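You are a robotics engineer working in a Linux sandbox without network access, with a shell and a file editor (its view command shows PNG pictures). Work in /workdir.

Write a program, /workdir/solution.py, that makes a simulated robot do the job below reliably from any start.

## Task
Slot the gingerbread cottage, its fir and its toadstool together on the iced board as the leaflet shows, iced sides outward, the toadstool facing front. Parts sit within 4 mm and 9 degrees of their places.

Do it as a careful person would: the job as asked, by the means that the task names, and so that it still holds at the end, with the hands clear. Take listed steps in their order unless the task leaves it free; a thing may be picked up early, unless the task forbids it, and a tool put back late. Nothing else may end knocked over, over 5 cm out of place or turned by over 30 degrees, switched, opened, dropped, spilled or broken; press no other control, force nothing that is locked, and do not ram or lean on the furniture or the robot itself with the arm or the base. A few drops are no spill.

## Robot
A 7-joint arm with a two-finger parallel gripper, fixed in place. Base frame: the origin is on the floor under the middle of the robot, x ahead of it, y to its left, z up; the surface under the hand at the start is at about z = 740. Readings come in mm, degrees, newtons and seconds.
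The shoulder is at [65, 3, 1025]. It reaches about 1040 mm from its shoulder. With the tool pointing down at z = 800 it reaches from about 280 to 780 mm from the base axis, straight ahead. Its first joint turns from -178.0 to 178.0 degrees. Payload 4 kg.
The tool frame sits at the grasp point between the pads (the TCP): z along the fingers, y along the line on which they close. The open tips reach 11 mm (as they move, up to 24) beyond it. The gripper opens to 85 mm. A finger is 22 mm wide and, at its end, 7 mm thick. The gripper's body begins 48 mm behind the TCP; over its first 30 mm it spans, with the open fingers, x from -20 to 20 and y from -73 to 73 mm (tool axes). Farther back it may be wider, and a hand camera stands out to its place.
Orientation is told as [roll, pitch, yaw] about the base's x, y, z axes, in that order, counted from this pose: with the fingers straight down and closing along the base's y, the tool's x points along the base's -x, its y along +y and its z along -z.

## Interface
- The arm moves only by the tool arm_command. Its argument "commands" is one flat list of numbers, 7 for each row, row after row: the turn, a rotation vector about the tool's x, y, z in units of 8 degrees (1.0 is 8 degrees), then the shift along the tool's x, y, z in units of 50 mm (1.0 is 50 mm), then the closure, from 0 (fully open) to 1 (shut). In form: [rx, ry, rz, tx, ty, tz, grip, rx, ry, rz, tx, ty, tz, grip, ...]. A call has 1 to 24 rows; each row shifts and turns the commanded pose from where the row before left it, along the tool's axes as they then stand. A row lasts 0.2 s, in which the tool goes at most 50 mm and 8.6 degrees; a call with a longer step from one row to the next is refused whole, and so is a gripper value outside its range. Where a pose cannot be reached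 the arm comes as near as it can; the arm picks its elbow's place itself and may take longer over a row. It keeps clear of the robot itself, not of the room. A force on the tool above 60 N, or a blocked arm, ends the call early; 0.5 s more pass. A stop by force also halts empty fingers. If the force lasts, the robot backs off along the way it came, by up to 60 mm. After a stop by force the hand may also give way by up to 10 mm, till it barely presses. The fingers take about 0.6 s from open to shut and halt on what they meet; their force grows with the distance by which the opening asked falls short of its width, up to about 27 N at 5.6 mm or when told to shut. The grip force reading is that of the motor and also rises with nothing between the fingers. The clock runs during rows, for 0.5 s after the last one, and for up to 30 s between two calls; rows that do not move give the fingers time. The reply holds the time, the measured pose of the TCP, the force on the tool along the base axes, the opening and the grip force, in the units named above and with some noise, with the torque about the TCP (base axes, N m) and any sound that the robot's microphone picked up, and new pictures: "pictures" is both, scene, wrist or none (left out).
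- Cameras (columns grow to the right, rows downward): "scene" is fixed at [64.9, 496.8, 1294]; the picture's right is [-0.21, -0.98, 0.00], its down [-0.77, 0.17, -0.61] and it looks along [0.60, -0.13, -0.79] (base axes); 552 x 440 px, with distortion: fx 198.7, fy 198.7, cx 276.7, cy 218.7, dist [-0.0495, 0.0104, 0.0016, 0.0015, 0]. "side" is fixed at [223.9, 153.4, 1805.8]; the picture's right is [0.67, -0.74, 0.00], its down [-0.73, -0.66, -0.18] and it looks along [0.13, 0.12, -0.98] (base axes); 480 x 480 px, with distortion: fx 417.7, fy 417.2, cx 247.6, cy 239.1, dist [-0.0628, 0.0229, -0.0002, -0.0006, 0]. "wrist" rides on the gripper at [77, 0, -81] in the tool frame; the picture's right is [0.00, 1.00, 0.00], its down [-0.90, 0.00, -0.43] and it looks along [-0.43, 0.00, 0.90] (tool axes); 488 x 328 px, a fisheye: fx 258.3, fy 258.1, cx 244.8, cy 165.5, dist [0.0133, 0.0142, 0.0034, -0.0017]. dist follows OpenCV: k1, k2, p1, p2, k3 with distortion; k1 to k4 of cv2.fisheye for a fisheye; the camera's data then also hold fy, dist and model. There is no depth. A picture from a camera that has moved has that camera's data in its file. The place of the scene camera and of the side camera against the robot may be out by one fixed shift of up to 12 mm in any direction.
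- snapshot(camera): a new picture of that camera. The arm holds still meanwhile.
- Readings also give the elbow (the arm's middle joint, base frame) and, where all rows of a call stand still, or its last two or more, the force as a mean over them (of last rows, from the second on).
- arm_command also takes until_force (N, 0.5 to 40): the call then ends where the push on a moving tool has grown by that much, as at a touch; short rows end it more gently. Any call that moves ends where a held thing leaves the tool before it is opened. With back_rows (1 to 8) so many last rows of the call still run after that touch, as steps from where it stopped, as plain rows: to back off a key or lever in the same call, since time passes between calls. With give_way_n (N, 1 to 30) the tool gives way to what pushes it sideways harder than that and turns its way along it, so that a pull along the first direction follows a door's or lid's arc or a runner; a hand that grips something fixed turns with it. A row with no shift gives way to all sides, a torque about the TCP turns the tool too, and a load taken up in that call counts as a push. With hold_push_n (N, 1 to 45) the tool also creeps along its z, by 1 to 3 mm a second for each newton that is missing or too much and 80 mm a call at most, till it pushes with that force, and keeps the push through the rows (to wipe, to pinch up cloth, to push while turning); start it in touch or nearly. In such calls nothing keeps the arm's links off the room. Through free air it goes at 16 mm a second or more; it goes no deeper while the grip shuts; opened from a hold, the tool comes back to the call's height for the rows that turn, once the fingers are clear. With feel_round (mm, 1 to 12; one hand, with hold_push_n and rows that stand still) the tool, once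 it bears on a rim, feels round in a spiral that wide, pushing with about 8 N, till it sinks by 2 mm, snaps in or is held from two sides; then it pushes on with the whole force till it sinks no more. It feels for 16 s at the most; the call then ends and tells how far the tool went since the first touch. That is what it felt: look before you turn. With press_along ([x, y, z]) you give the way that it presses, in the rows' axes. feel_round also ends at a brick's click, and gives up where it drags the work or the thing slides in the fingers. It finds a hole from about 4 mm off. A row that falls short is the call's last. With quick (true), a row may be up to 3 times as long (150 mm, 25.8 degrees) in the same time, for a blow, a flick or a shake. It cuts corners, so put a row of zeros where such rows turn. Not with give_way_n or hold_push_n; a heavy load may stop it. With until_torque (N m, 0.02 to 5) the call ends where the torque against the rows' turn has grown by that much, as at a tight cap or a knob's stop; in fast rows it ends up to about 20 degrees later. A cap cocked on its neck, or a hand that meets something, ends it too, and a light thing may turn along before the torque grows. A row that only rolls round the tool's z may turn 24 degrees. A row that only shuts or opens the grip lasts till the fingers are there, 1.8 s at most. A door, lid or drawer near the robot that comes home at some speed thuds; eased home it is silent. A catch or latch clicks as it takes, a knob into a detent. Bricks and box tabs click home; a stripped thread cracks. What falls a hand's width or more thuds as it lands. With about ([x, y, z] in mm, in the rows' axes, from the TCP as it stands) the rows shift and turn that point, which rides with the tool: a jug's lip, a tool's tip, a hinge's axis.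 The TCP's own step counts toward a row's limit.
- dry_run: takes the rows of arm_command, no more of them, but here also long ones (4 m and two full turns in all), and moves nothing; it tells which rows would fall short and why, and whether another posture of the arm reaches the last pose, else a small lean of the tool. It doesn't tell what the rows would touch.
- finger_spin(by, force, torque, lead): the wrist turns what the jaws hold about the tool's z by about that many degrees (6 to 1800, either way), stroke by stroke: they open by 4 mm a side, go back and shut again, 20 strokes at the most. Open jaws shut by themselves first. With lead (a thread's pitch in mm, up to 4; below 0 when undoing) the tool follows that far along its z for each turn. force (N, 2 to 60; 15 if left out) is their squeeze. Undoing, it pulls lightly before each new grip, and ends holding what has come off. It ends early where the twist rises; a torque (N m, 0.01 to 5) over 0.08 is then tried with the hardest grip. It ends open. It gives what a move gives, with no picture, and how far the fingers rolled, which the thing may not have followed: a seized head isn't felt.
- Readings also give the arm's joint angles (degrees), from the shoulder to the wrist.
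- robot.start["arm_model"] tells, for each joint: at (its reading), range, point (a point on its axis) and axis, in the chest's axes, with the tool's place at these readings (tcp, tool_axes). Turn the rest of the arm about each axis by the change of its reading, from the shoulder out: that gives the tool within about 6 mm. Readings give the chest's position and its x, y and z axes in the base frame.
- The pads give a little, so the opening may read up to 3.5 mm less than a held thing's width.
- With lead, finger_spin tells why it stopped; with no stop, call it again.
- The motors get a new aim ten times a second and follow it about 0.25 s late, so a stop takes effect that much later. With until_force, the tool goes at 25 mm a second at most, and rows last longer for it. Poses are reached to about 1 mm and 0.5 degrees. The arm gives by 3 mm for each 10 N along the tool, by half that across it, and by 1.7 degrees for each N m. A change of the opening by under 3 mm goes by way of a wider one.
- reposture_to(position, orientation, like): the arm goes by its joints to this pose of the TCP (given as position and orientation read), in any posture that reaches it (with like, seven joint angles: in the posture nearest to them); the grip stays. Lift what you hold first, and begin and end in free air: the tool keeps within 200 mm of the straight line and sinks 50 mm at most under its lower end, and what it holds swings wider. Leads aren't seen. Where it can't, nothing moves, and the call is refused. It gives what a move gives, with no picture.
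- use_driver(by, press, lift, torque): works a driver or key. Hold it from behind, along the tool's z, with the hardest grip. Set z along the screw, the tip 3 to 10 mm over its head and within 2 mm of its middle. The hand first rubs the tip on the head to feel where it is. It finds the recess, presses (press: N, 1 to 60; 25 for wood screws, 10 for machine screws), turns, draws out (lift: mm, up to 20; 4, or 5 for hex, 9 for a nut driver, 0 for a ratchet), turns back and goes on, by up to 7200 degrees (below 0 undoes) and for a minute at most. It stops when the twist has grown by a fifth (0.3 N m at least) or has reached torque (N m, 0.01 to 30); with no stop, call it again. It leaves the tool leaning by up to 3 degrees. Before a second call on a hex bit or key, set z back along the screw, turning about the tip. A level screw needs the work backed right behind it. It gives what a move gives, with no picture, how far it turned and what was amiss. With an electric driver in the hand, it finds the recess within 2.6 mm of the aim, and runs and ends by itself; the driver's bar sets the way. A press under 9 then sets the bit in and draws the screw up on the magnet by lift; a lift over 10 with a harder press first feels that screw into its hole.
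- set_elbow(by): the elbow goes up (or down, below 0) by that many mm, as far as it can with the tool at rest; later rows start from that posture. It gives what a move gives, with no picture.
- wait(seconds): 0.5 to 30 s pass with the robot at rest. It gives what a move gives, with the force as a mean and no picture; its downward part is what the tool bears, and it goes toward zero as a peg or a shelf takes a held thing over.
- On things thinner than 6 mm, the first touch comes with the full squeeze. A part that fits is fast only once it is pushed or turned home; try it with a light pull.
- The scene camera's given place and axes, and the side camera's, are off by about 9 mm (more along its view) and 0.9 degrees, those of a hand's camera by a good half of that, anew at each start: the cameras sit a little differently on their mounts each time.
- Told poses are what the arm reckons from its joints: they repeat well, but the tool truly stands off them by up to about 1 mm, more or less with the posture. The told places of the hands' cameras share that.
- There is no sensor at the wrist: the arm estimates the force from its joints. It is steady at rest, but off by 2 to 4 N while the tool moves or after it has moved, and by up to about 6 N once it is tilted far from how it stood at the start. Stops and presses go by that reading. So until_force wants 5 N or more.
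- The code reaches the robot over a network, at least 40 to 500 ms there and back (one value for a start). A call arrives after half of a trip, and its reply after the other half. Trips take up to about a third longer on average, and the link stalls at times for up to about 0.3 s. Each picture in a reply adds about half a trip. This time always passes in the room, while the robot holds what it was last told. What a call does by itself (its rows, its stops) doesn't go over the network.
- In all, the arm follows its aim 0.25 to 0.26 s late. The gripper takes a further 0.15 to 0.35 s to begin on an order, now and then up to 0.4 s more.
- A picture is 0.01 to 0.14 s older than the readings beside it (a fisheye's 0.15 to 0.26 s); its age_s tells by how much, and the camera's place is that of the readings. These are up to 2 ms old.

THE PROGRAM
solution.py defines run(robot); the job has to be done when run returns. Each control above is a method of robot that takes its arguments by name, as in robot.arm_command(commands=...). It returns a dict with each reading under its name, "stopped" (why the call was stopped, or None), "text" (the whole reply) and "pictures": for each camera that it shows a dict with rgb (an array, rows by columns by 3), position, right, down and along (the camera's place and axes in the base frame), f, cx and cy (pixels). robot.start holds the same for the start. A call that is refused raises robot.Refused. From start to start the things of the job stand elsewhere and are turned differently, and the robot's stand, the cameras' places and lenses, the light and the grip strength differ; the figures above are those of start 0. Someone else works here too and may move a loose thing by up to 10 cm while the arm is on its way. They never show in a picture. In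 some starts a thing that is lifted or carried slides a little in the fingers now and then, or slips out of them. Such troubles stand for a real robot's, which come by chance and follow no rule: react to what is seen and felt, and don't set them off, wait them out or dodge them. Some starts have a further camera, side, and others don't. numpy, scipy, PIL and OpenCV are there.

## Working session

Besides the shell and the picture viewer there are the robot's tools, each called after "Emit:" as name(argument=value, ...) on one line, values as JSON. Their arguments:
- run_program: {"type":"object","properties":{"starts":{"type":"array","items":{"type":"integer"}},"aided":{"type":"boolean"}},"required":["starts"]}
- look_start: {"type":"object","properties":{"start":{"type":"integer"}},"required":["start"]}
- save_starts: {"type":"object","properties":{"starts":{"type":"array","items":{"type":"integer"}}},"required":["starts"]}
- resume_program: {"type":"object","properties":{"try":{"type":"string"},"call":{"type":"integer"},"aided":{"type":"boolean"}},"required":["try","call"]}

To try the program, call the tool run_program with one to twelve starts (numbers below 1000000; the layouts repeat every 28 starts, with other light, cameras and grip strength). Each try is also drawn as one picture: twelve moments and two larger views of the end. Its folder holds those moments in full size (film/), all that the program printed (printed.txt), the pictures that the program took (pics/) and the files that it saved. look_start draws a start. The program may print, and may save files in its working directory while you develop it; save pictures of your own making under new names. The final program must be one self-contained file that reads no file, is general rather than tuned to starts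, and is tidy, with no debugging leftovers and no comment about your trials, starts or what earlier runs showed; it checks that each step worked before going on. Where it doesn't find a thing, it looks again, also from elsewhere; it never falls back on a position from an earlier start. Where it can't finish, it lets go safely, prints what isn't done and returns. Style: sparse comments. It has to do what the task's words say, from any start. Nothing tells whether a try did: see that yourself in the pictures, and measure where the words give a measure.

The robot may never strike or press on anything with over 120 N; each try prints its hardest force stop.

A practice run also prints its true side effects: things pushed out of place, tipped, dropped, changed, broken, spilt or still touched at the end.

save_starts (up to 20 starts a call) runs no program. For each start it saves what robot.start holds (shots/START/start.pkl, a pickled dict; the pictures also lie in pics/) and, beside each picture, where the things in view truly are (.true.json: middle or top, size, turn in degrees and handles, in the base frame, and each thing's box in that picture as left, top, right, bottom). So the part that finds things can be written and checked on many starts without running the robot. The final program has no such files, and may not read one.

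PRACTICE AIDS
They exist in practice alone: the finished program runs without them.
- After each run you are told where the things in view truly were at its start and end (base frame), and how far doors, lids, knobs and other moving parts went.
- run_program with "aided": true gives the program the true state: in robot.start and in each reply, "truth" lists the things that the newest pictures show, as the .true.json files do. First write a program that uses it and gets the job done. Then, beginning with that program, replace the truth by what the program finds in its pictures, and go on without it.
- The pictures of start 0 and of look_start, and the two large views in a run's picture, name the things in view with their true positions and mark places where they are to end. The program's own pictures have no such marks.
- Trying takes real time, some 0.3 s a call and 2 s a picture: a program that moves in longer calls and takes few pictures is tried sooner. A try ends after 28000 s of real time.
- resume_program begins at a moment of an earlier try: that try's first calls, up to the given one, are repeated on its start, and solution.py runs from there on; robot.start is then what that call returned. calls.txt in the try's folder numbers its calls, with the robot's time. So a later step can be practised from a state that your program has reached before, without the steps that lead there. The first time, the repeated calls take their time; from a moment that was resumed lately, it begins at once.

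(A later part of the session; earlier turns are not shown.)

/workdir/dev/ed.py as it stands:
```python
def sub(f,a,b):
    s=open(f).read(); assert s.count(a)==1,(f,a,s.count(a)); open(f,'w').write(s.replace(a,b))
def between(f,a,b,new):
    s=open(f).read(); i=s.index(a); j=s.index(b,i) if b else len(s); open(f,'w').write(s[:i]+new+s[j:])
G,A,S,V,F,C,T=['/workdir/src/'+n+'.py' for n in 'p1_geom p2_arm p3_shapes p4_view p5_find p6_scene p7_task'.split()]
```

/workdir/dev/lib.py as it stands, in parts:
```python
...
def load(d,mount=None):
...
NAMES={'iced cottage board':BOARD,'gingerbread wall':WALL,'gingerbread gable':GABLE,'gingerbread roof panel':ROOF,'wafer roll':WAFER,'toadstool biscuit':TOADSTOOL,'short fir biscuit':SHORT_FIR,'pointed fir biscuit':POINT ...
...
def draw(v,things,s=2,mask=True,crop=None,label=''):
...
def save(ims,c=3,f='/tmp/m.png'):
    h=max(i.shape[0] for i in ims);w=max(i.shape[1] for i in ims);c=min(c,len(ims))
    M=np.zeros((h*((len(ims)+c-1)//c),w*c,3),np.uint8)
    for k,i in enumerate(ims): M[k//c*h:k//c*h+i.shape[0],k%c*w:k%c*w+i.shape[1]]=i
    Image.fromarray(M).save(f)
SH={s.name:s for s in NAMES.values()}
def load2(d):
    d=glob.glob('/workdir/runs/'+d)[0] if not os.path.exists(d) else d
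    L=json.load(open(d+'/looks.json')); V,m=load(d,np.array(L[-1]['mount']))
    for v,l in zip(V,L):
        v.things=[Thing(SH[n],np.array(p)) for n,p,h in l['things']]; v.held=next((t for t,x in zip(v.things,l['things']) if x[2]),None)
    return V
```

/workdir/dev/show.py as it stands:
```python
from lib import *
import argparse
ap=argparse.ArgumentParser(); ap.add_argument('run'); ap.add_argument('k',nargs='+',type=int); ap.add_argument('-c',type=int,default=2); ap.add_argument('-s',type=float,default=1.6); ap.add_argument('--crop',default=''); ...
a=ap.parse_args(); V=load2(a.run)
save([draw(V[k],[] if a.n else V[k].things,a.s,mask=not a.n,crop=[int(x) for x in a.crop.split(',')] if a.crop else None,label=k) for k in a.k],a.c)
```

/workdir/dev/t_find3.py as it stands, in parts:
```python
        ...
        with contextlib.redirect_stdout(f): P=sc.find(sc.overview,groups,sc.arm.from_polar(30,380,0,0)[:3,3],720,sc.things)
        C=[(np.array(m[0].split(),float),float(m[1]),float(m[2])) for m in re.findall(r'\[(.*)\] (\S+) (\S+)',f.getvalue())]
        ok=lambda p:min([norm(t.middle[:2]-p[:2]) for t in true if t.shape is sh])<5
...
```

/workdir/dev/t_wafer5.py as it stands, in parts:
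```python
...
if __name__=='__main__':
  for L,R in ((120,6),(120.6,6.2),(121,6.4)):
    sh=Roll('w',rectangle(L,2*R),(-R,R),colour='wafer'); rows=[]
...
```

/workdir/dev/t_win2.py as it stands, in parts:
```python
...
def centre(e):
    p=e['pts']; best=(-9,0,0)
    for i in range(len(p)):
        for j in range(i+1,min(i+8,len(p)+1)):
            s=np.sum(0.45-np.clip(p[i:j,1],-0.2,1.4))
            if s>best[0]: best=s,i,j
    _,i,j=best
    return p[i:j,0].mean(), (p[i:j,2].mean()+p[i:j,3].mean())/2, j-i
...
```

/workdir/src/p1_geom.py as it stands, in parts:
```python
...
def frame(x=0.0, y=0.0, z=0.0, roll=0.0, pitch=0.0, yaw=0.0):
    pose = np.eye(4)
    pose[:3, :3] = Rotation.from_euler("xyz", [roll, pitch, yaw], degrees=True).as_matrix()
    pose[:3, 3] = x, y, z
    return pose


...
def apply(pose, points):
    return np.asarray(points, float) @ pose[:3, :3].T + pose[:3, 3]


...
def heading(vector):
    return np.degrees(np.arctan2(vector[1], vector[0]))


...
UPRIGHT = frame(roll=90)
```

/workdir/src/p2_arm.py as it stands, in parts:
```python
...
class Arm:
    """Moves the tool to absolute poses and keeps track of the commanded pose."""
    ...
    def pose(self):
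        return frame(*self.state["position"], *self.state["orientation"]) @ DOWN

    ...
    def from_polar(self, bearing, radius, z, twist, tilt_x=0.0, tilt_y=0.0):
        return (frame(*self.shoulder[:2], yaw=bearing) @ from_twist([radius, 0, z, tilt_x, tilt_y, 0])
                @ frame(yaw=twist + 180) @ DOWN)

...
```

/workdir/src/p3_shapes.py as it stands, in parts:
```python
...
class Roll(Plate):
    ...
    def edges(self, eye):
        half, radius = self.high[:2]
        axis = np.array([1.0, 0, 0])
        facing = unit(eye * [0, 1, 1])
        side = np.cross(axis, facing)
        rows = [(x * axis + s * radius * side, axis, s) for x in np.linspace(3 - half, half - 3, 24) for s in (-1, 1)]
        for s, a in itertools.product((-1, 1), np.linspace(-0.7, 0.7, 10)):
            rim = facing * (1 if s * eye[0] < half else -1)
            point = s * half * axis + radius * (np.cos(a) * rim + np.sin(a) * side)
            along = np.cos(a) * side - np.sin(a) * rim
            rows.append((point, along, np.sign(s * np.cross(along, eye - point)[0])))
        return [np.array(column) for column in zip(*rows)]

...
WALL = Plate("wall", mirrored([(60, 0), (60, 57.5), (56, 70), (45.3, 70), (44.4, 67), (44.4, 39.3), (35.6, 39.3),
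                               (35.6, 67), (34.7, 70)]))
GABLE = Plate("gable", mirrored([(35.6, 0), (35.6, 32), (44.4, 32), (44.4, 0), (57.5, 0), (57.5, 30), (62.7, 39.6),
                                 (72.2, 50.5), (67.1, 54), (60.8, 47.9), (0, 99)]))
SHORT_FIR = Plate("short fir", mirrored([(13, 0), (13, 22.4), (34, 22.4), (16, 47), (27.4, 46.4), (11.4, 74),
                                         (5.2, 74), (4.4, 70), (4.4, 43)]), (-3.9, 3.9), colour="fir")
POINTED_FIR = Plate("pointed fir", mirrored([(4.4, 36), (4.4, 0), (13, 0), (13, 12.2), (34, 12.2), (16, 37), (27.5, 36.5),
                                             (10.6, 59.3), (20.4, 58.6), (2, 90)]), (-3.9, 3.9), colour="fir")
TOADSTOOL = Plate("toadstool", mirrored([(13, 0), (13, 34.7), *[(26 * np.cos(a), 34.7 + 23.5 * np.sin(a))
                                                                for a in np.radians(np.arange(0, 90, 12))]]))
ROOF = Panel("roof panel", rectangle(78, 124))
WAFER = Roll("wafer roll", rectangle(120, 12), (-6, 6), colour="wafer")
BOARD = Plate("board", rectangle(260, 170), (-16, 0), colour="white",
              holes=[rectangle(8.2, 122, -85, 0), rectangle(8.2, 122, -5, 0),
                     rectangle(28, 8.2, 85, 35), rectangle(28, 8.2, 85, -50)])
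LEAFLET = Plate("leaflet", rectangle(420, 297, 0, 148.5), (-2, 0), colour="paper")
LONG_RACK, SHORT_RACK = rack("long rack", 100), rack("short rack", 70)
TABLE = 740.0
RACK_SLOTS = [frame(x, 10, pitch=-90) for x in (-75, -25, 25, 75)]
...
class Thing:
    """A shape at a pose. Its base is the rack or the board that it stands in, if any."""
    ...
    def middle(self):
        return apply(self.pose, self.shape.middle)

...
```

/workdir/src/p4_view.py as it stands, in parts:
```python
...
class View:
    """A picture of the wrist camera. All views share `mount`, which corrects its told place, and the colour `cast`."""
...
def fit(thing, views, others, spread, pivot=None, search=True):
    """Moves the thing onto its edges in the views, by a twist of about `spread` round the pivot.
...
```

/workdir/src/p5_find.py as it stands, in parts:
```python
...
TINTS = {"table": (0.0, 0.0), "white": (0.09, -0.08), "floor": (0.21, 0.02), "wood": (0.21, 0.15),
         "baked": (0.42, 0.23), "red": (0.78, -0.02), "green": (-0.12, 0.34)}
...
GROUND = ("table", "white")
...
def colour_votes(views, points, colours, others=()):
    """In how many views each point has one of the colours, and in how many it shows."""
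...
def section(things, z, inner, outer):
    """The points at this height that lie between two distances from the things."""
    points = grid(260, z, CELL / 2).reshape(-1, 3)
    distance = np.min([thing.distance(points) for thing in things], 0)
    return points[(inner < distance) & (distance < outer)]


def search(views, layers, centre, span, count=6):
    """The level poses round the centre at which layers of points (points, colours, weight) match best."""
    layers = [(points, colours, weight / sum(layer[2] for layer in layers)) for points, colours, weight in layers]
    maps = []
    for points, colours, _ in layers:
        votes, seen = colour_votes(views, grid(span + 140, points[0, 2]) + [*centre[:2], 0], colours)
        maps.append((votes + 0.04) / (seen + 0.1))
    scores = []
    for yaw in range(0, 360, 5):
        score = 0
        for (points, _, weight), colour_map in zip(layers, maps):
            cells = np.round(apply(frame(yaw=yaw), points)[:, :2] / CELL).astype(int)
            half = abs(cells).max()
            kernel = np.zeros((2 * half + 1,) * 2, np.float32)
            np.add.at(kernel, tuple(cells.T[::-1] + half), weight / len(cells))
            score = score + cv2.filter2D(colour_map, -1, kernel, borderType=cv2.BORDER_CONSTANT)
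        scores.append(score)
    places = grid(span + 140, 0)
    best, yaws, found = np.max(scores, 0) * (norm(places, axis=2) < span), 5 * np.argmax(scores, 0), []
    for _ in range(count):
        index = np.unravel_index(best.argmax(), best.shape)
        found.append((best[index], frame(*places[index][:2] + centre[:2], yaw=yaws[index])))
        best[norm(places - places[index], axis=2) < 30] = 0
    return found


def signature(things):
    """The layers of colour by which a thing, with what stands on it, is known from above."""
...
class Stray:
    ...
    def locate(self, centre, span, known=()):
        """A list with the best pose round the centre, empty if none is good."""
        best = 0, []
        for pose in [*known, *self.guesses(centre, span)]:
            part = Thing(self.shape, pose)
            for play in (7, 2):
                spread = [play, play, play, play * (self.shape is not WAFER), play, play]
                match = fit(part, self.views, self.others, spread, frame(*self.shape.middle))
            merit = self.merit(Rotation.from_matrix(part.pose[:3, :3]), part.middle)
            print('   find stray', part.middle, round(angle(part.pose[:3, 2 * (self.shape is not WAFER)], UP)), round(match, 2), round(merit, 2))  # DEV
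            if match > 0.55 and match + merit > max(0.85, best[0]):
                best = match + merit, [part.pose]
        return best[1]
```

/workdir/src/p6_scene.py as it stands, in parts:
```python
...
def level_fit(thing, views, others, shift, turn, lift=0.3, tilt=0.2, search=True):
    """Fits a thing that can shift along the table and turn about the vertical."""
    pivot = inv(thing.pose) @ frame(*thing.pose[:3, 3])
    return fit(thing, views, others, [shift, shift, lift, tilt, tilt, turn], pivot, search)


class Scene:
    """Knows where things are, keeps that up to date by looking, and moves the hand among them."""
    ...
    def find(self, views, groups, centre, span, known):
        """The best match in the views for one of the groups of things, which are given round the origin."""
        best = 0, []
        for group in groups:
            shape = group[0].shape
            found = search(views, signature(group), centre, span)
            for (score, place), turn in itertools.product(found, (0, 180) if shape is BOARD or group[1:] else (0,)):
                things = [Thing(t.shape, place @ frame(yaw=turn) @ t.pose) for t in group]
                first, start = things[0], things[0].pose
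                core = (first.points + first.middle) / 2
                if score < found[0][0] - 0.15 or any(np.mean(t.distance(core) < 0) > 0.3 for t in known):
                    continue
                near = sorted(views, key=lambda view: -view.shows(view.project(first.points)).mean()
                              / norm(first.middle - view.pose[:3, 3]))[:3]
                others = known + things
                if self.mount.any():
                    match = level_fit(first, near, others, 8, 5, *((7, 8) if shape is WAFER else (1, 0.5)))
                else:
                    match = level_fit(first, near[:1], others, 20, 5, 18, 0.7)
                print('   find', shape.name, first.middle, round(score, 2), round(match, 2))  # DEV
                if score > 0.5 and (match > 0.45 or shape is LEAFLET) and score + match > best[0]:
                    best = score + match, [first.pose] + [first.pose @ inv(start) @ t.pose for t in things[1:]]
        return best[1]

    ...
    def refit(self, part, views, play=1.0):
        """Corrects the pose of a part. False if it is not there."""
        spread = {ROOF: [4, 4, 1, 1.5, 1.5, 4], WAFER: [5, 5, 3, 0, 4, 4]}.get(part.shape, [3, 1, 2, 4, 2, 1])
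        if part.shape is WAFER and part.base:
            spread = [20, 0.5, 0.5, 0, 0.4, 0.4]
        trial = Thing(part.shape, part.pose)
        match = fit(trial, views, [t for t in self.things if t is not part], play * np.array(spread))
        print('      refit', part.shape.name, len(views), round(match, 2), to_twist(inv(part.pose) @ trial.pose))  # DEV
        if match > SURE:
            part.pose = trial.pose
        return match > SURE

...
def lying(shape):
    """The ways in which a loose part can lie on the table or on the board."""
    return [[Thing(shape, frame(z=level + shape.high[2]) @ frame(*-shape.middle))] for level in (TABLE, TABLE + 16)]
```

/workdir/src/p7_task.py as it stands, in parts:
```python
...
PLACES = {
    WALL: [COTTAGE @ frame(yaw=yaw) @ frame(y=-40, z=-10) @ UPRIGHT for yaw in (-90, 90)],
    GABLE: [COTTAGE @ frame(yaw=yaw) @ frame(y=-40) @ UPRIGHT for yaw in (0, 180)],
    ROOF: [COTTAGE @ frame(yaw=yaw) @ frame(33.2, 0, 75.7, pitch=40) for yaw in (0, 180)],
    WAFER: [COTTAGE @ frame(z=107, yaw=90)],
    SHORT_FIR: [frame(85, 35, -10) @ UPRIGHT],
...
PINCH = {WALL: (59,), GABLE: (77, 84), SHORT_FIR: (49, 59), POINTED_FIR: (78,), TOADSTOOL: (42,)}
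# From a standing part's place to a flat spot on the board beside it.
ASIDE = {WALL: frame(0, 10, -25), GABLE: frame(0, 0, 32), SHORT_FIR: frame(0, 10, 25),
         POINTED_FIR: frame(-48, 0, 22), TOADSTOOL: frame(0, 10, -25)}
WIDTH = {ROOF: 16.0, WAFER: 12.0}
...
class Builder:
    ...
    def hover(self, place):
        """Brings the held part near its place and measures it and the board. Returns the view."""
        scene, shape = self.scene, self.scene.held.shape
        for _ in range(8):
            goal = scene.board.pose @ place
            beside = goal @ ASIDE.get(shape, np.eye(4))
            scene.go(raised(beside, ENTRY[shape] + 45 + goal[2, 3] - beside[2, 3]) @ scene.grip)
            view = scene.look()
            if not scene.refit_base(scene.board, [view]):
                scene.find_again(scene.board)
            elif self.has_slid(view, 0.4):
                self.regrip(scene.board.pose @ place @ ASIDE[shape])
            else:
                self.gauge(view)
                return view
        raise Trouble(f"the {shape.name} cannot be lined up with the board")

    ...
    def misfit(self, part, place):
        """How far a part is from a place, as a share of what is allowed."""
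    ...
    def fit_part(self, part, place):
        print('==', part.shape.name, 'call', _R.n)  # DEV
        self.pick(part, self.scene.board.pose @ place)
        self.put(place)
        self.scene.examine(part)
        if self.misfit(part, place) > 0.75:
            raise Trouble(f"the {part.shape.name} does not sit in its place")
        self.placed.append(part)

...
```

```bash
cd /workdir; export OMP_NUM_THREADS=1; cp -r src /tmp/src_ctx6_0; PYTHONPATH=dev python - <<'E'
from ed import *
sub(S,'''            rim = facing * (1 if s * eye[0] < half else -1)
            point = s * half * axis + radius * (np.cos(a) * rim + np.sin(a) * side)
            along = np.cos(a) * side - np.sin(a) * rim
''','''            point = s * half * axis + radius * (np.cos(a) * facing + np.sin(a) * side)
            along = np.cos(a) * side - np.sin(a) * facing
''')
E
cd dev; sed -i 's/((120,6),(120.6,6.2),(121,6.4))/((120,6),(120.1,6.15),(120.6,6.2))/' t_wafer5.py; python t_wafer5.py
```

```text
026_start59   [ 0.94  0.96  0.85  0.8   0.81  7.34  0.12  0.05  0.21 -0.18 -2.57  1.39]
026_start68   [ 1.    1.    0.87  0.81  0.78  5.83 -0.01 -0.26 -0.37 -0.42 -0.61  0.29]
026_start77   [ 0.97  0.89  0.72  0.77  0.8   6.59 -0.25  1.15  0.25  0.3  -0.29  0.74]
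026_start78   [ 0.98  0.86  0.91  0.87  0.85  6.77 -0.31 -0.19  0.07 -0.46  0.06  0.84]
026_start84   [ 0.92  0.96  0.9   0.84  0.8   5.73  0.07  1.19  0.5  -0.01 -0.14  1.28]
026_start86   [ 0.95  0.93  0.78  0.87  0.77  7.08 -0.29 -0.22 -0.2  -0.29 -0.25  0.46]
026_start87   [ 0.98  0.96  0.75  0.84  0.87  6.88 -0.12  0.79  0.05 -0.1  -0.83 -0.53]
026_start89   [ 0.9   0.95  0.68  0.82  0.83  6.38 -0.3  -0.33 -0.05  0.12 -1.52  0.29]
029_start59   [ 0.89  0.98  0.91  0.74  0.77  6.42 -0.01 -0.14 -0.17  0.19 -1.76  0.36]
029_start68   [ 1.    0.9   0.85  0.85  0.78  5.75  0.09  0.32  0.52  0.73 -1.06 -1.52]
029_start77   [ 0.98  0.87  0.87  0.79  0.77  7.73  0.1   1.27  0.26 -0.09  0.83  0.94]
029_start89   [ 0.9   0.96  0.82  0.75  0.82  6.07 -0.2  -0.24 -0.52 -0.25 -1.93  0.21]
029_start90   [ 0.95  0.92  0.69  0.82  0.79  7.28 -0.04  0.    0.25  0.09 -0.86  0.16]
029_start91   [ 0.99  0.73  0.91  0.77  0.75  4.53 -0.14  3.05  0.45  0.12  0.12 -0.26]
029_start92   [ 0.96  1.    0.67  0.66  0.66  6.73  0.16 -0.    0.42  0.24 -1.19  0.52]
029_start93   [ 0.97  0.79  0.8   0.86  0.79  5.06 -0.17 -0.14 -0.24  0.06 -2.01  1.04]
030_start100  [ 0.92  0.98  0.86  0.91  0.87  5.27  0.05 -0.   -0.07  0.11 -1.94  1.6 ]
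030_start101  [ 0.96  0.98  0.84  0.81  0.76  6.01  0.1   0.04  0.31  0.32 -0.95  0.95]
030_start102  [ 0.97  0.91  0.82  0.87  0.72  6.27  0.15  1.68 -0.31 -0.5   0.58  0.28]
030_start103  [ 0.93  0.93  0.84  0.86  0.85 16.31 -0.17  1.29 -0.03  0.19  0.53  0.23]
030_start105  [ 0.96  0.81  0.83  0.86  0.85  6.61 -0.05  1.15  0.19 -0.18  0.26  0.76]
030_start95   [ 0.95  0.94  0.8   0.74  0.82  6.41 -0.07 -0.08  0.23  0.21 -0.16  0.16]
030_start96   [ 0.97  1.    0.88  0.88  0.84  6.85  0.06  0.04  0.18  0.02 -0.4   0.05]
030_start97   [ 0.96  0.91  0.77  0.83  0.89  7.24 -0.32  1.13 -0.33  0.18  0.01  1.29]
030_start98   [ 0.92  0.93  0.84  0.72  0.68  6.12 -0.05 -0.02 -0.45  0.16 -2.19  1.91]
030_start99   [ 0.95  0.77  0.8   0.85  0.81  6.03 -0.25 -0.31  0.34  0.26  0.15  0.11]
120 6 
 [ 0.95  0.92  0.82  0.82  0.8   6.74 -0.07  0.43  0.06  0.03 -0.7   0.52] 
 [0.03 0.07 0.07 0.06 0.05 2.05 0.15 0.81 0.3  0.27 0.93 0.7 ]
120.1 6.15 
 [ 0.94  0.94  0.84  0.81  0.79  6.57 -0.1   0.4   0.08  0.03 -0.71  0.36] 
 [0.03 0.05 0.07 0.06 0.06 2.14 0.15 0.81 0.32 0.27 0.94 0.69]
120.6 6.2 
 [ 0.94  0.93  0.84  0.81  0.79  6.4  -0.16  0.33  0.2   0.14 -0.57  0.28] 
 [0.03 0.05 0.07 0.06 0.06 2.14 0.17 0.83 0.3  0.3  0.93 0.7 ]
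```

```bash
cd /workdir/dev; export OMP_NUM_THREADS=1; cat > t_wafer6.py <<'E'
from lib import *
import re
for d in sorted(glob.glob('../runs/029*')+glob.glob('../runs/030*')+glob.glob('../runs/026*')):
    t=open(d+'/out.txt').read()
    if '== wafer' not in t: continue
    V=load2(d)
    S=re.split(r'(?m)^(?===)',t)
    s=[s for s in S if s.startswith('== wafer') and 'RESULT' in s][0]
    k=[int(x) for x in re.findall(r'pic (\d+)',s)][-2:]
    k0=[int(x) for x in re.findall(r'pic (\d+)',[s for s in S if s.startswith('== roof')][-1])][-2:]
    out=[]
    for kk in (k,k0):
        views=[V[i] for i in kk]; O=[t for t in views[0].things if t.shape is not WAFER]
        w=Thing(WAFER,O[0].pose@PLACES[WAFER][0]); 
        pts=apply(w.pose,np.linspace([-55,0,0],[55,0,0],40))
        c=[colour_votes(views,pts,n) for n in TINTS]
        m=fit(w,views,O,[20,.5,.5,0,.4,.4])
        out+=['%.2f'%m,np.array([100*a.sum()/b.sum() for a,b in c]).astype(int)]
    print('%-13s'%d[8:],*out)
print(list(TINTS))
E
python t_wafer6.py
```

```text
026_start59   0.80 [ 0  0  0 98  1  0  0] 0.56 [ 0  0  0  1 97  0  0]
026_start68   0.83 [ 0  0  0 98  1  0  0] 0.35 [ 0  0  0  1 97  0  0]
026_start77   0.79 [  0   0   0 100   0   0   0] 0.51 [ 0  0  0  2 96  0  0]
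026_start78   0.86 [ 0  0  0 95  4  0  0] 0.51 [ 0  0  0  1 98  0  0]
026_start84   0.85 [  0   0   0 100   0   0   0] 0.61 [ 0  0  2  4 93  0  0]
026_start86   0.87 [ 0  0  0 99  0  0  0] 0.71 [ 0  0  0  0 99  0  0]
026_start87   0.85 [ 0  0  0 99  0  0  0] 0.63 [  0   0   0   0 100   0   0]
026_start89   0.82 [  0   0   0 100   0   0   0] 0.47 [ 0  0  0  3 96  0  0]
029_start59   0.74 [ 0  0  0 99  0  0  0] 0.60 [ 0  0  0  0 99  0  0]
029_start68   0.82 [ 0  0  0 95  4  0  0] 0.57 [ 3  0 16  4 74  0  0]
029_start77   0.80 [  0   0   0 100   0   0   0] 0.44 [ 0  0  0  1 98  0  0]
029_start89   0.74 [  0   0   0 100   0   0   0] 0.53 [ 0  0  0  1 98  0  0]
029_start90   0.80 [  0   0   0 100   0   0   0] 0.63 [ 0  0  0  0 99  0  0]
029_start91   0.76 [  0   0   0 100   0   0   0] 0.63 [ 0  0  0  8 91  0  0]
029_start92   0.66 [  0   0   0 100   0   0   0] 0.54 [ 0  0  0  1 98  0  0]
029_start93   0.85 [ 0  0  0 97  2  0  0] 0.68 [ 0  0  0  0 99  0  0]
030_start100  0.88 [ 0  0  0 93  6  0  0] 0.69 [ 0  0  0  0 99  0  0]
030_start101  0.82 [ 0  0  0 99  0  0  0] 0.61 [ 0  0  0  1 98  0  0]
030_start102  0.87 [ 0  0  0 97  2  0  0] 0.59 [ 0  0  0  1 98  0  0]
030_start103  0.87 [ 0  0  0 98  1  0  0] 0.67 [ 0  0  0  0 99  0  0]
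030_start104  0.71 [ 0  0  0 99  0  0  0] 0.53 [ 0  0  0  0 98  0  0]
030_start105  0.85 [ 0  0  0 99  0  0  0] 0.61 [ 0  0  0  1 97  0  0]
030_start95   0.73 [ 0  0  0 99  0  0  0] 0.65 [ 0  0  0  1 98  0  0]
030_start96   0.89 [ 0  0  0 94  5  0  0] 0.44 [ 3  0  4  6 86  0  0]
030_start97   0.79 [ 0  0  0 96  3  0  0] 0.70 [ 0  0  0  1 98  0  0]
030_start98   0.74 [  0   0   0 100   0   0   0] 0.59 [ 0  0  0  1 98  0  0]
030_start99   0.83 [  0   0   0 100   0   0   0] 0.46 [ 1  0  1  9 87  0  0]
['table', 'white', 'floor', 'wood', 'baked', 'red', 'green']
```

```bash
cd /workdir; export OMP_NUM_THREADS=1; PYTHONPATH=dev python - <<'E'
from ed import *
between(C,'''        spread = {ROOF: [4, 4, 1''','''        print('      refit',''','''        trial, others = Thing(part.shape, part.pose), [t for t in self.things if t is not part]
        if part.shape is WAFER and part.base:
            # The bare ridge has much the same edges, so there the colour decides.
            fit(trial, views, others, [20 * play, 0.5, 0.5, 0, 0.4, 0.4])
            votes, seen = colour_votes(views, apply(trial.pose, np.linspace([-55, 0, 0], [55, 0, 0], 40)), "wood")
            match = votes.sum() / (seen.sum() + 1)
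        else:
            spread = {ROOF: [4, 4, 1, 1.5, 1.5, 4], WAFER: [5, 5, 3, 0, 4, 4]}.get(part.shape, [3, 1, 2, 4, 2, 1])
            match = fit(trial, views, others, play * np.array(spread))
''')
sub(F,'''            part = Thing(self.shape, pose)
            for play''','''            if self.shape is WAFER:
                pose = pose @ frame(roll=-heading(pose[2, [2, 1]]))
            part = Thing(self.shape, pose)
            for play''')
sub(T,'''# From a standing part's place to a flat spot on the board beside it.
ASIDE = {WALL: frame(0, 10, -25), GABLE: frame(0, 0, 32), SHORT_FIR: frame(0, 10, 25),
         POINTED_FIR: frame(-48, 0, 22), TOADSTOOL: frame(0, 10, -25)}''','''# From a part's place to a plain spot on the board beside it.
ASIDE = {WALL: frame(0, 10, -25), GABLE: frame(0, 0, 32), ROOF: frame(), WAFER: frame(0, -105, -101),
         SHORT_FIR: frame(0, 10, 25), POINTED_FIR: frame(-48, 0, 22), TOADSTOOL: frame(0, 10, -25)}''')
sub(T,"ASIDE.get(shape, np.eye(4))","ASIDE[shape]")
sub(T,'''        if self.misfit(part, place) > 0.75:
            raise''','''        if self.misfit(part, place) > 0.9:
            raise''')
E
cd dev; python show.py 030_start94 0 1 2 3 4 5 6 7 8 -c 3 -s 1.2 -n
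```

```text
(no output)
```

View /tmp/m.png

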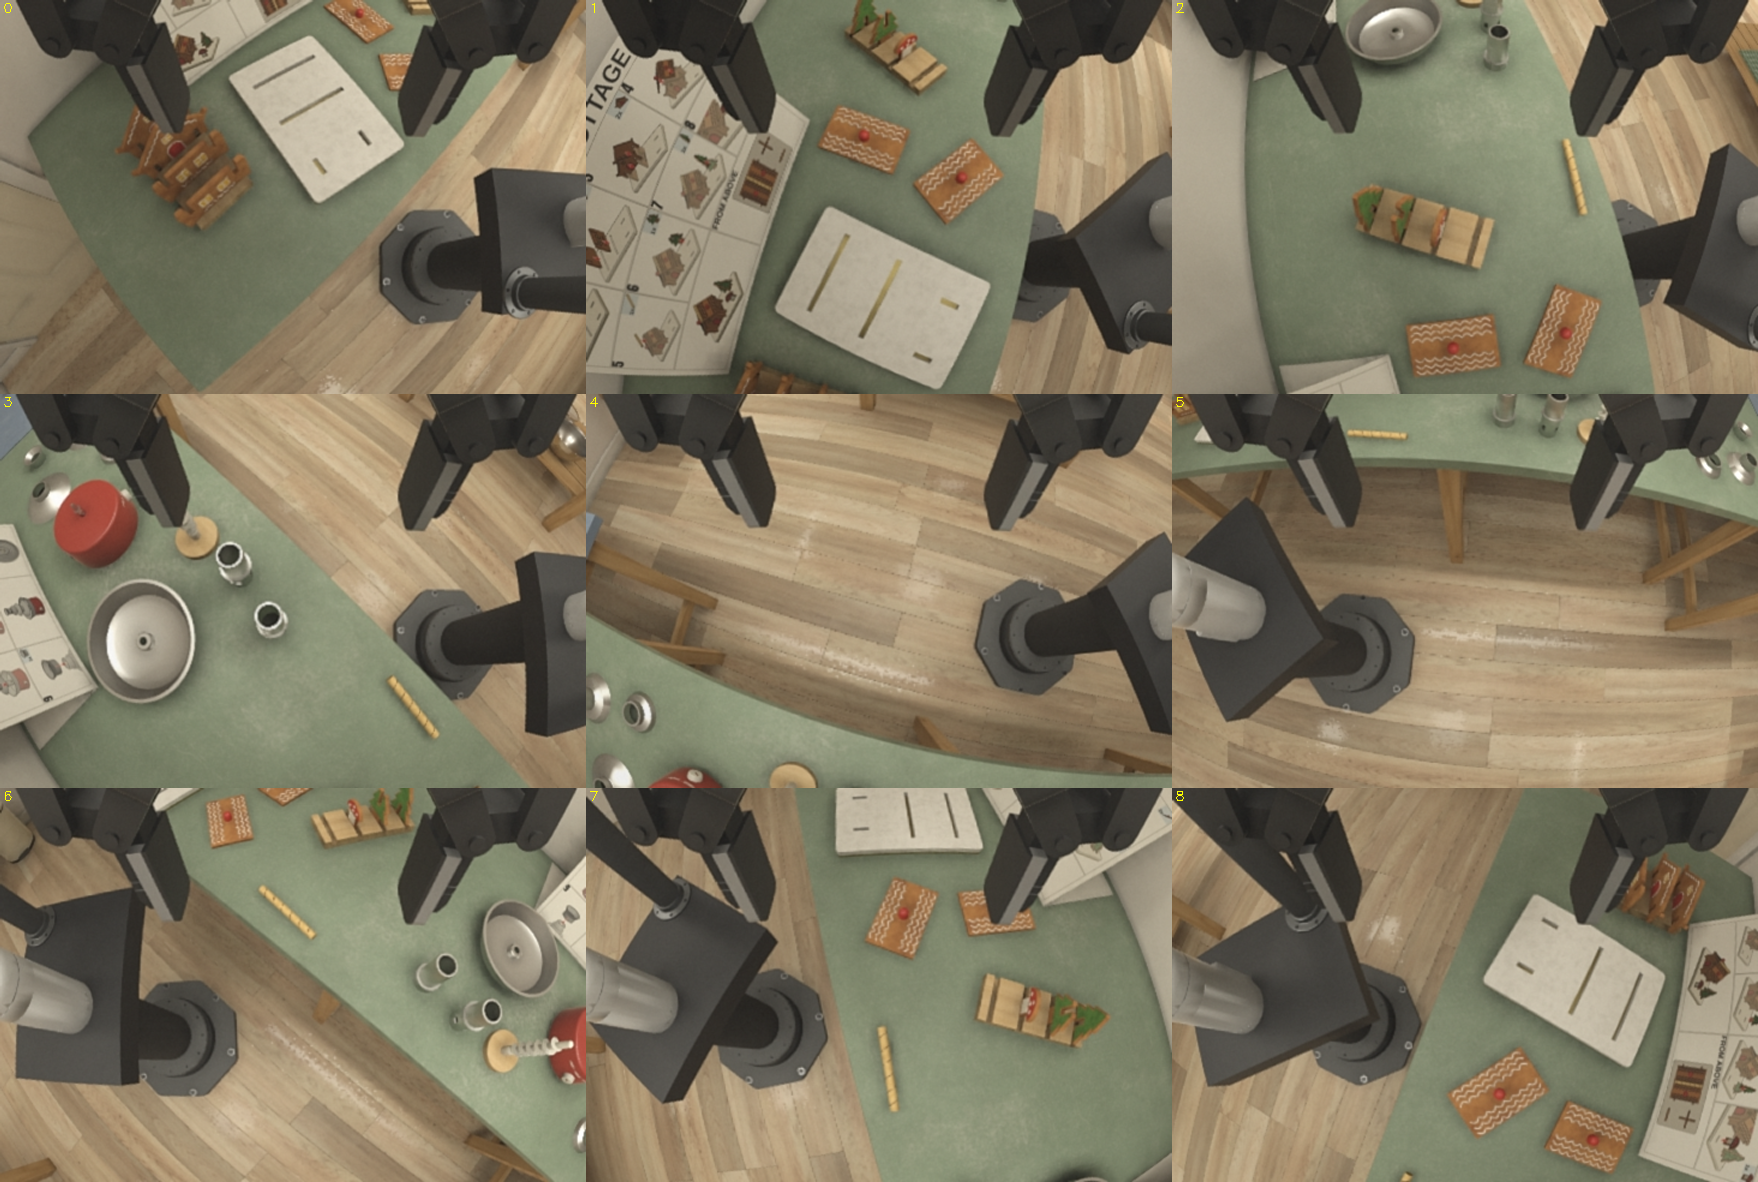

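```bash
cd /workdir/dev; export OMP_NUM_THREADS=1; cat > t_lay.py <<'E'
from lib import *
sh=np.array([65,3])
R={}
for n in range(28):
    T={}
    for f in glob.glob(f'../shots/{n}/pics/*.true.json'):
        for t in json.load(open(f))['things']: T[t['name'],tuple(t['centre'])]=t
    o=[]
    for (name,c),t in T.items():
        s=NAMES.get(name)
        if s in (BOARD,LONG_RACK,SHORT_RACK,ROOF,WAFER):
            v=np.array(c[:2])-sh; o.append('%s %4.0f/%3.0f'%(s.name[:5],heading(v),norm(v))); R.setdefault(s.name,[]).append((heading(v),norm(v)))
    st=pickle.load(open(f'../shots/{n}/start.pkl','rb')); v=np.array(st['position'][:2])-sh
    print(n,'start %4.0f/%3.0f'%(heading(v),norm(v)),st['position'][2],' | '.join(sorted(o)))
for k,v in R.items(): print(k,np.min(v,0),np.max(v,0))
E
python t_lay.py
```

```text
0 start   -4/377 1047.0 board   54/465 | roof    27/430 | roof    29/579 | short    9/647 | wafer    9/501
1 start   59/421 1028.5 board   56/529 | long    86/580 | roof    28/452 | roof    33/607 | wafer   50/560
2 start   96/422 985.2 board   67/595 | long    87/722 | roof    42/526 | roof    43/410 | wafer   14/416
3 start   39/490 1054.1 board   50/495 | roof    20/468 | roof    27/630 | short   17/691 | wafer   37/482
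4 start   22/451 1004.6 board   52/604 | roof    28/616 | roof    49/423 | short   13/661 | wafer   30/432
5 start   56/386 1054.2 board   67/490 | roof    41/516 | roof    47/359 | short   21/509 | wafer    9/476
6 start    3/434 1007.8 board   17/459 | roof     7/266 | roof   -17/584 | short  -25/422 | wafer  -12/421
7 start   32/448 979.1 board   17/551 | long    41/682 | roof    -9/543 | roof    21/390 | wafer  -22/591
8 start   52/430 1037.4 board   62/422 | long    89/521 | roof    32/351 | roof    33/628 | short   18/575 | wafer    4/464
9 start   57/419 1030.0 board   67/451 | roof    33/389 | roof    38/609 | short   17/542 | wafer   10/385
10 start   14/390 1088.7 board   71/558 | roof    47/595 | roof    51/438 | short   30/613 | wafer   19/397
11 start   49/412 1085.2 board   58/539 | roof    33/477 | roof    38/628 | wafer   47/404
12 start   24/380 1052.8 board   51/544 | roof    28/518 | roof    33/651 | short   14/638 | wafer   21/769
13 start   63/433 998.2 board   62/551 | long    85/602 | roof    29/469 | roof    38/656 | wafer   45/524
14 start   30/484 1012.6 board   59/480 | roof    30/388 | roof    33/536 | short   15/526 | wafer    7/545
15 start  -23/484 992.0 board   32/489 | roof     0/495 | roof     3/336 | short  -21/417 | wafer   26/390
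16 start    6/409 1069.9 board   66/522 | roof    40/647 | roof    44/432 | short   20/555 | wafer   11/420
17 start   37/489 1039.8 board   61/466 | roof    27/348 | roof    33/484 | short   19/616 | wafer    8/608
18 start   44/454 1037.7 board   54/441 | roof    21/712 | roof    23/370 | short   11/559 | wafer   -3/497
19 start   25/399 1078.9 board   48/440 | roof    21/366 | roof    24/527 | short   11/574 | wafer    1/458
20 start   53/415 991.8 board   70/487 | roof    34/523 | roof    42/372 | short   21/581 | wafer   48/566
21 start   89/451 1022.5 board   61/487 | long    87/587 | roof    23/421 | roof    29/744 | wafer   58/579
22 start   25/429 984.8 board   58/585 | roof    33/457 | roof    36/609 | short   25/652 | wafer   47/628
23 start   14/396 1089.1 board   59/569 | roof    36/519 | roof    37/672 | short   17/551 | wafer   24/731
24 start   79/402 1066.2 board   75/496 | long    93/687 | roof    44/342 | roof    47/621 | wafer   65/416
25 start    5/395 1043.5 board   14/507 | roof   -11/571 | roof   -21/458 | wafer  -39/568
26 start   66/439 986.2 board   63/538 | long    84/711 | roof    32/440 | roof    41/591 | wafer   47/552
27 start    6/478 1017.8 board   60/490 | roof    30/390 | roof    32/594 | short   19/639 | wafer   49/513
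board [ 13.57 422.25] [ 75.29 603.5 ]
roof panel [-20.97 266.05] [ 50.65 744.11]
wafer roll [-39.21 385.35] [ 64.54 769.08]
short rack [-24.68 416.92] [ 30.03 691.4 ]
long rack [ 40.72 521.14] [ 93.   721.95]
```

```bash
cd /workdir/dev; export OMP_NUM_THREADS=1; cat > mk_sweeps.py <<'E'
from lib import *
def strip(v): 
    return dict(rgb=v.rgb,f=v.focal[0],fy=v.focal[1],cx=v.centre[0],cy=v.centre[1],dist=list(v.lens[:-1][::-1]),tool=v.tool,opening=v.opening,mount=v.mount,cast=v.cast)
out=[]; N=int(sys.argv[2])
for d in sorted(sum((glob.glob('../runs/'+r+'*') for r in sys.argv[3:]),[])):
    V=load2(d); known=[t for t in V[N+7].things if t.shape in (BOARD,LEAFLET)]
    true=next((v.things for v in V if any(t.shape is WAFER for t in v.things)),V[-1].things)
    if d.endswith('030_start94'): true=[t for t in V[30].things if t.shape is not LONG_RACK]+[Thing(LONG_RACK,frame(153,720,740)@UPRIGHT),Thing(WAFER,frame(441,129,746))]
    out.append((d[8:],[strip(v) for v in V[:N]],[(t.shape.name,t.pose) for t in known],[(t.shape.name,t.pose) for t in true],[strip(v) for v in V[N:N+6]]))
pickle.dump(out,open(sys.argv[1],'wb'))
E
python mk_sweeps.py /tmp/sweeps.pkl 9 026 029 030
cat > t_find4.py <<'E'
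from lib import *
import io,re,time
class FA:
    shoulder=np.array([65,3,1025.]); from_polar=Arm.from_polar
which=sys.argv[4]
for name,views,known,true,cal in pickle.load(open(sys.argv[1],'rb'))[int(sys.argv[2])::int(sys.argv[3])]:
    V=[View(j,j['tool'],j['opening'],j['mount'],j['cast']) for j in views+cal*('c' in which)]; true=[Thing(SH[n],p) for n,p in true]
    sc=Scene(FA()); sc.mount[:]=V[0].mount; sc.overview=V; sc.things=[Thing(SH[n],p) for n,p in known]
    pose=frame(z=TABLE)@UPRIGHT; out=[]; t0=time.time()
    for key,groups in zip('slrrw',([[Thing(SHORT_RACK,pose)]],[[Thing(LONG_RACK,pose)]+[Thing(WALL,pose@s) for s in RACK_SLOTS]],lying(ROOF),lying(ROOF),lying(WAFER))):
        if key not in which: continue
        sh=groups[0][0].shape; f=io.StringIO()
        if sh is WAFER: sc.things+=[t for t in true if t.shape in PINCH]
        with contextlib.redirect_stdout(f): P=sc.find(sc.overview,groups,sc.arm.from_polar(30,380,0,0)[:3,3],720,sc.things)
        C=[(np.array(m[0].split(),float),float(m[1]),float(m[2])) for m in re.findall(r'\[(.*)\] (\S+) (\S+)',f.getvalue())]
        ok=lambda p:min([norm(t.middle[:2]-p[:2]) for t in true if t.shape is sh],default=99)<5
        good=max([(c[1]+c[2],c[1],c[2],i) for i,c in enumerate(C) if ok(c[0])],default=(0,0,0,-1)); bad=max([(c[1]+c[2],c[1],c[2]) for c in C if not ok(c[0])],default=(0,0,0))
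        if P: sc.things.append(Thing(sh,P[0]))
        out.append('%s%2.0f/%2.0f#%-2d %2.0f/%2.0f %3.0f'%(' ' if P and ok(sc.things[-1].middle) else '!',100*good[1],99*good[2],good[3],100*bad[1],99*bad[2],100*(good[0]-bad[0])))
    print('%-12s'%name,' |'.join(out),round(time.time()-t0),flush=True)
E
cat > tf.sh <<'E'
#!/bin/bash
cd /workdir/dev; export OMP_NUM_THREADS=1
python t_find4.py $1 0 2 $2 > /tmp/a0.txt & python t_find4.py $1 1 2 $2 > /tmp/a1.txt; wait; sort /tmp/a0.txt /tmp/a1.txt
E
chmod +x tf.sh; time ./tf.sh /tmp/sweeps.pkl sl
```

```text
026_start59   82/89#0  74/63  34 | 69/76#1  57/55  33 8
026_start68   83/82#0  75/63  27 | 68/77#1  66/53  26 9
026_start77   85/82#0  78/62  27 | 67/72#3  69/41  30 9
026_start78   83/78#0  77/58  26 | 69/59#5  70/45  14 9
026_start84   82/86#0  76/63  29 | 69/67#0  60/34  43 9
026_start86   79/80#0  73/60  26 | 71/86#1  67/49  42 9
026_start87   82/91#0  75/67  31 | 64/80#1  57/44  44 9
026_start89   83/85#0  75/60  33 | 67/79#7  67/38  42 8
029_start59   83/87#0  74/64  32 | 69/76#1  57/52  36 9
029_start68   83/84#0  76/62  29 | 67/66#0  61/45  28 9
029_start77   86/84#0  78/61  31 | 66/76#3  69/37  37 9
029_start89   83/84#0  75/58  34 | 66/81#6  72/26  50 9
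029_start90   88/78#0  77/51  38 | 72/79#1  61/58  32 9
029_start91   82/82#0  75/61  28 | 67/65#1  61/55  16 9
029_start92   86/71#0  79/47  32 |! 0/ 0#-1 65/37 -102 9
029_start93   84/80#0  76/59  29 | 67/71#7  72/40  27 8
030_start100  84/82#0  76/61  29 | 68/86#5  64/50  40 9
030_start101  85/81#0  75/62  29 | 66/75#4  70/44  28 8
030_start102  84/72#0  72/59  25 | 65/75#1  58/51  31 9
030_start103  85/88#0  78/59  36 | 67/84#1  63/50  39 9
030_start104  85/85#0  77/67  26 | 71/83#3  71/48  36 9
030_start105  86/87#0  78/61  34 | 64/78#4  67/38  38 9
030_start94   79/80#0  73/56  30 |! 0/ 0#-1 71/39 -110 9
030_start95   83/80#0  77/56  30 | 68/83#1  63/43  46 9
030_start96   82/88#0  73/63  34 | 71/76#1  69/49  30 9
030_start97   83/86#0  73/64  32 | 68/68#1  58/48  31 9
030_start98   73/58#1  76/53   2 | 68/63#3  71/30  31 9
030_start99   78/69#0  69/49  30 | 72/66#1  61/49  29 9
real	2m3.428s
user	3m52.885s
sys	0m9.686s
```

```bash
cd /workdir; export OMP_NUM_THREADS=1
PYTHONPATH=dev python - <<'E'
from ed import *
sub(F,'''        maps.append((votes + 0.04) / (seen + 0.1))
''','''        share = (votes + 0.04) / (seen + 0.1)
        # Tall things hide the ground beside them from some of the views.
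        maps.append(np.maximum(share, np.minimum(votes, 0.5 + share / 2)) if colours is GROUND else share)
''')
sub(C,'''                    match = level_fit(first, near, others, 8, 5, *(''','''                    match = level_fit(first, near, others, 14 if shape is LONG_RACK else 8, 5, *(''')
E
time dev/tf.sh /tmp/sweeps.pkl sl
```

```text
026_start59   87/89#0  78/63  35 | 74/77#0  60/54  37 9
026_start68   89/82#0  79/63  29 | 71/79#1  67/50  33 9
026_start77   90/82#0  81/62  29 | 70/73#1  70/34  40 9
026_start78   89/78#0  80/59  28 | 71/65#2  65/46  26 9
026_start84   89/86#0  80/63  32 | 74/67#0  60/50  32 9
026_start86   85/80#0  78/60  27 | 73/84#1  70/38  50 9
026_start87   86/91#0  79/67  31 | 70/80#0  59/62  29 9
026_start89   87/85#0  77/60  35 | 71/80#3  74/26  52 9
029_start59   87/87#0  78/64  32 | 74/76#1  60/58  32 9
029_start68   89/84#0  80/62  31 | 70/71#1  67/49  26 9
029_start77   90/84#0  81/61  32 | 70/77#0  63/45  40 9
029_start89   87/84#0  78/58  35 | 70/82#7  66/38  49 9
029_start90   91/78#0  80/51  38 | 77/80#1  64/59  34 9
029_start91   87/82#0  78/61  30 | 73/65#1  66/56  16 9
029_start92   91/71#0  82/47  34 | 70/70#3  70/32  39 9
029_start93   90/80#0  80/59  31 | 69/71#7  73/41  27 9
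030_start100  88/82#0  81/58  31 | 71/86#3  65/49  44 9
030_start101  91/81#0  80/62  30 | 69/73#3  71/51  20 9
030_start102  89/72#0  82/54  25 | 73/70#1  63/50  30 9
030_start103  91/88#0  81/59  39 | 71/85#0  58/60  38 9
030_start104  90/85#0  80/66  29 | 73/82#3  73/45  38 8
030_start105  91/87#0  81/61  36 | 67/76#4  67/41  36 8
030_start94   86/80#0  79/57  30 | 72/69#1  68/38  36 8
030_start95   88/80#0  81/56  31 | 71/84#1  65/43  48 8
030_start96   88/88#0  76/65  35 | 74/79#1  65/54  34 8
030_start97   89/86#0  78/64  33 | 72/71#1  60/47  37 8
030_start98   76/58#1  79/53   2 | 72/64#2  73/34  30 8
030_start99   84/69#0  76/47  31 | 78/68#1  65/49  33 8
real	2m1.918s
user	3m48.201s
sys	0m9.695s
```

```bash
cd /workdir/dev; export OMP_NUM_THREADS=1; cat > t_find5.py <<'E'
from lib import *
pose=frame(z=TABLE)@UPRIGHT
g=[Thing(LONG_RACK,pose)]+[Thing(WALL,pose@s) for s in RACK_SLOTS]
L=signature(g)
L+= [(section(g[:1],750,25,40)+[0,0,10],GROUND,1),(section(g,795,22,34),GROUND,1)]
ims=[]
for name,views,known,true,cal in pickle.load(open('/tmp/sweeps.pkl','rb')):
    V=[View(j,j['tool'],j['opening'],j['mount'],j['cast']) for j in views]
    p=next(p for n,p in true if n=='long rack')@inv(pose)
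    def sc(p):
        o=[]
        for pts,col,w in L:
            v,s=colour_votes(V,apply(p,pts),col); sh=(v+.04)/(s+.1)
            o.append((np.maximum(sh,np.minimum(v,.5+sh/2)) if col is GROUND else sh).mean())
        return np.array(o)
    F=search(V,L[:3],np.array([394,193,0]),720)
    bad=[(s,q) for s,q in F if norm(q[:2,3]-p[:2,3])>70]
    print(name,sc(p),*([sc(bad[0][1]),bad[0][1][:2,3],min((round(norm(bad[0][1][:2,3]-q[:2,3])),n) for n,q in true)] if bad else []))
    if name=='030_start98':
        for v in V[1:4]+V[5:8]: ims.append(draw(v,[Thing(SH[n],p) for n,p in true if n=='short rack'],1.2))
save(ims)
E
python t_find5.py
```

```text
026_start59 [0.81 0.65 0.76 0.94 0.93] [0.75 0.93 0.31 0.94 0.93] [721. 211.] (4, 'short rack')
026_start68 [0.95 0.32 0.8  0.84 0.85] [0.77 0.95 0.33 0.94 0.94] [679. 163.] (5, 'short rack')
026_start77 [0.79 0.54 0.78 0.95 0.95] [0.71 0.6  0.76 0.78 0.82] [ 976. -230.] (498, 'toadstool')
026_start78 [0.93 0.31 0.81 0.89 0.87] [0.78 0.57 0.79 0.69 0.87] [1009. -158.] (556, 'toadstool')
026_start84 [0.83 0.64 0.72 0.87 0.88] [0.75 0.93 0.3  0.96 0.95] [700. 115.] (6, 'short rack')
026_start86 [0.95 0.33 0.81 0.9  0.87] [0.8  0.46 0.82 0.89 0.94] [ 949. -149.] (545, 'wafer roll')
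026_start87 [0.76 0.67 0.66 0.92 0.91] [0.71 0.92 0.32 0.96 0.95] [724. 208.] (1, 'short rack')
026_start89 [0.89 0.42 0.78 0.94 0.94] [0.75 0.65 0.79 0.84 0.86] [ 949. -194.] (495, 'wafer roll')
029_start59 [0.8  0.65 0.77 0.93 0.93] [0.75 0.94 0.32 0.96 0.94] [721. 211.] (4, 'short rack')
029_start68 [0.94 0.32 0.79 0.83 0.84] [0.78 0.95 0.33 0.95 0.94] [679. 163.] (5, 'short rack')
029_start77 [0.79 0.55 0.79 0.95 0.94] [0.7  0.63 0.75 0.75 0.83] [ 976. -230.] (498, 'toadstool')
029_start89 [0.89 0.41 0.76 0.94 0.94] [0.78 0.65 0.78 0.84 0.83] [ 952. -194.] (498, 'wafer roll')
029_start90 [0.95 0.53 0.82 0.92 0.94] [0.73 0.96 0.29 0.9  0.95] [ 448. -170.] (3, 'short rack')
029_start91 [0.93 0.47 0.77 0.89 0.91]
029_start92 [0.72 0.63 0.72 0.84 0.86] [0.67 0.61 0.81 0.75 0.91] [ 967. -242.] (521, 'wafer roll')
029_start93 [0.87 0.39 0.78 0.93 0.94] [0.75 0.65 0.78 0.85 0.86] [ 949. -197.] (498, 'pointed fir')
030_start100 [0.86 0.45 0.81 0.94 0.93] [0.78 0.52 0.8  0.89 0.93] [ 982. -185.] (541, 'toadstool')
030_start101 [0.87 0.45 0.77 0.95 0.94] [0.72 0.59 0.8  0.81 0.87] [ 973. -233.] (446, 'wafer roll')
030_start102 [0.89 0.54 0.71 0.91 0.89] [0.7  0.96 0.32 0.96 0.95] [610. 112.] (4, 'short rack')
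030_start103 [0.71 0.63 0.79 0.97 0.95] [0.76 0.93 0.33 0.91 0.92] [622. 118.] (7, 'short rack')
030_start104 [0.87 0.51 0.79 0.94 0.94] [0.8  0.63 0.76 0.89 0.87] [ 952. -200.] (530, 'toadstool')
030_start105 [0.72 0.55 0.76 0.97 0.96] [0.69 0.6  0.81 0.75 0.9 ] [ 967. -242.] (499, 'toadstool')
030_start94 [0.77 0.47 0.48 0.78 0.75] [0.81 0.47 0.82 0.88 0.93] [ 949. -146.] (551, 'pointed fir')
030_start95 [0.79 0.52 0.81 0.92 0.94] [0.71 0.95 0.33 0.98 0.96] [634. 196.] (6, 'short rack')
030_start96 [0.97 0.32 0.84 0.81 0.82] [0.76 0.95 0.33 0.94 0.95] [679. 163.] (4, 'short rack')
030_start97 [0.8  0.54 0.8  0.8  0.93] [0.55 0.72 0.65 0.72 0.74] [1015. -170.] (494, 'pointed fir')
030_start98 [0.94 0.42 0.79 0.89 0.87] [0.72 0.67 0.78 0.81 0.88] [ 976. -230.] (476, 'wafer roll')
030_start99 [0.96 0.58 0.79 0.95 0.95] [0.71 0.95 0.29 0.97 0.94] [ 454. -146.] (1, 'short rack')
```

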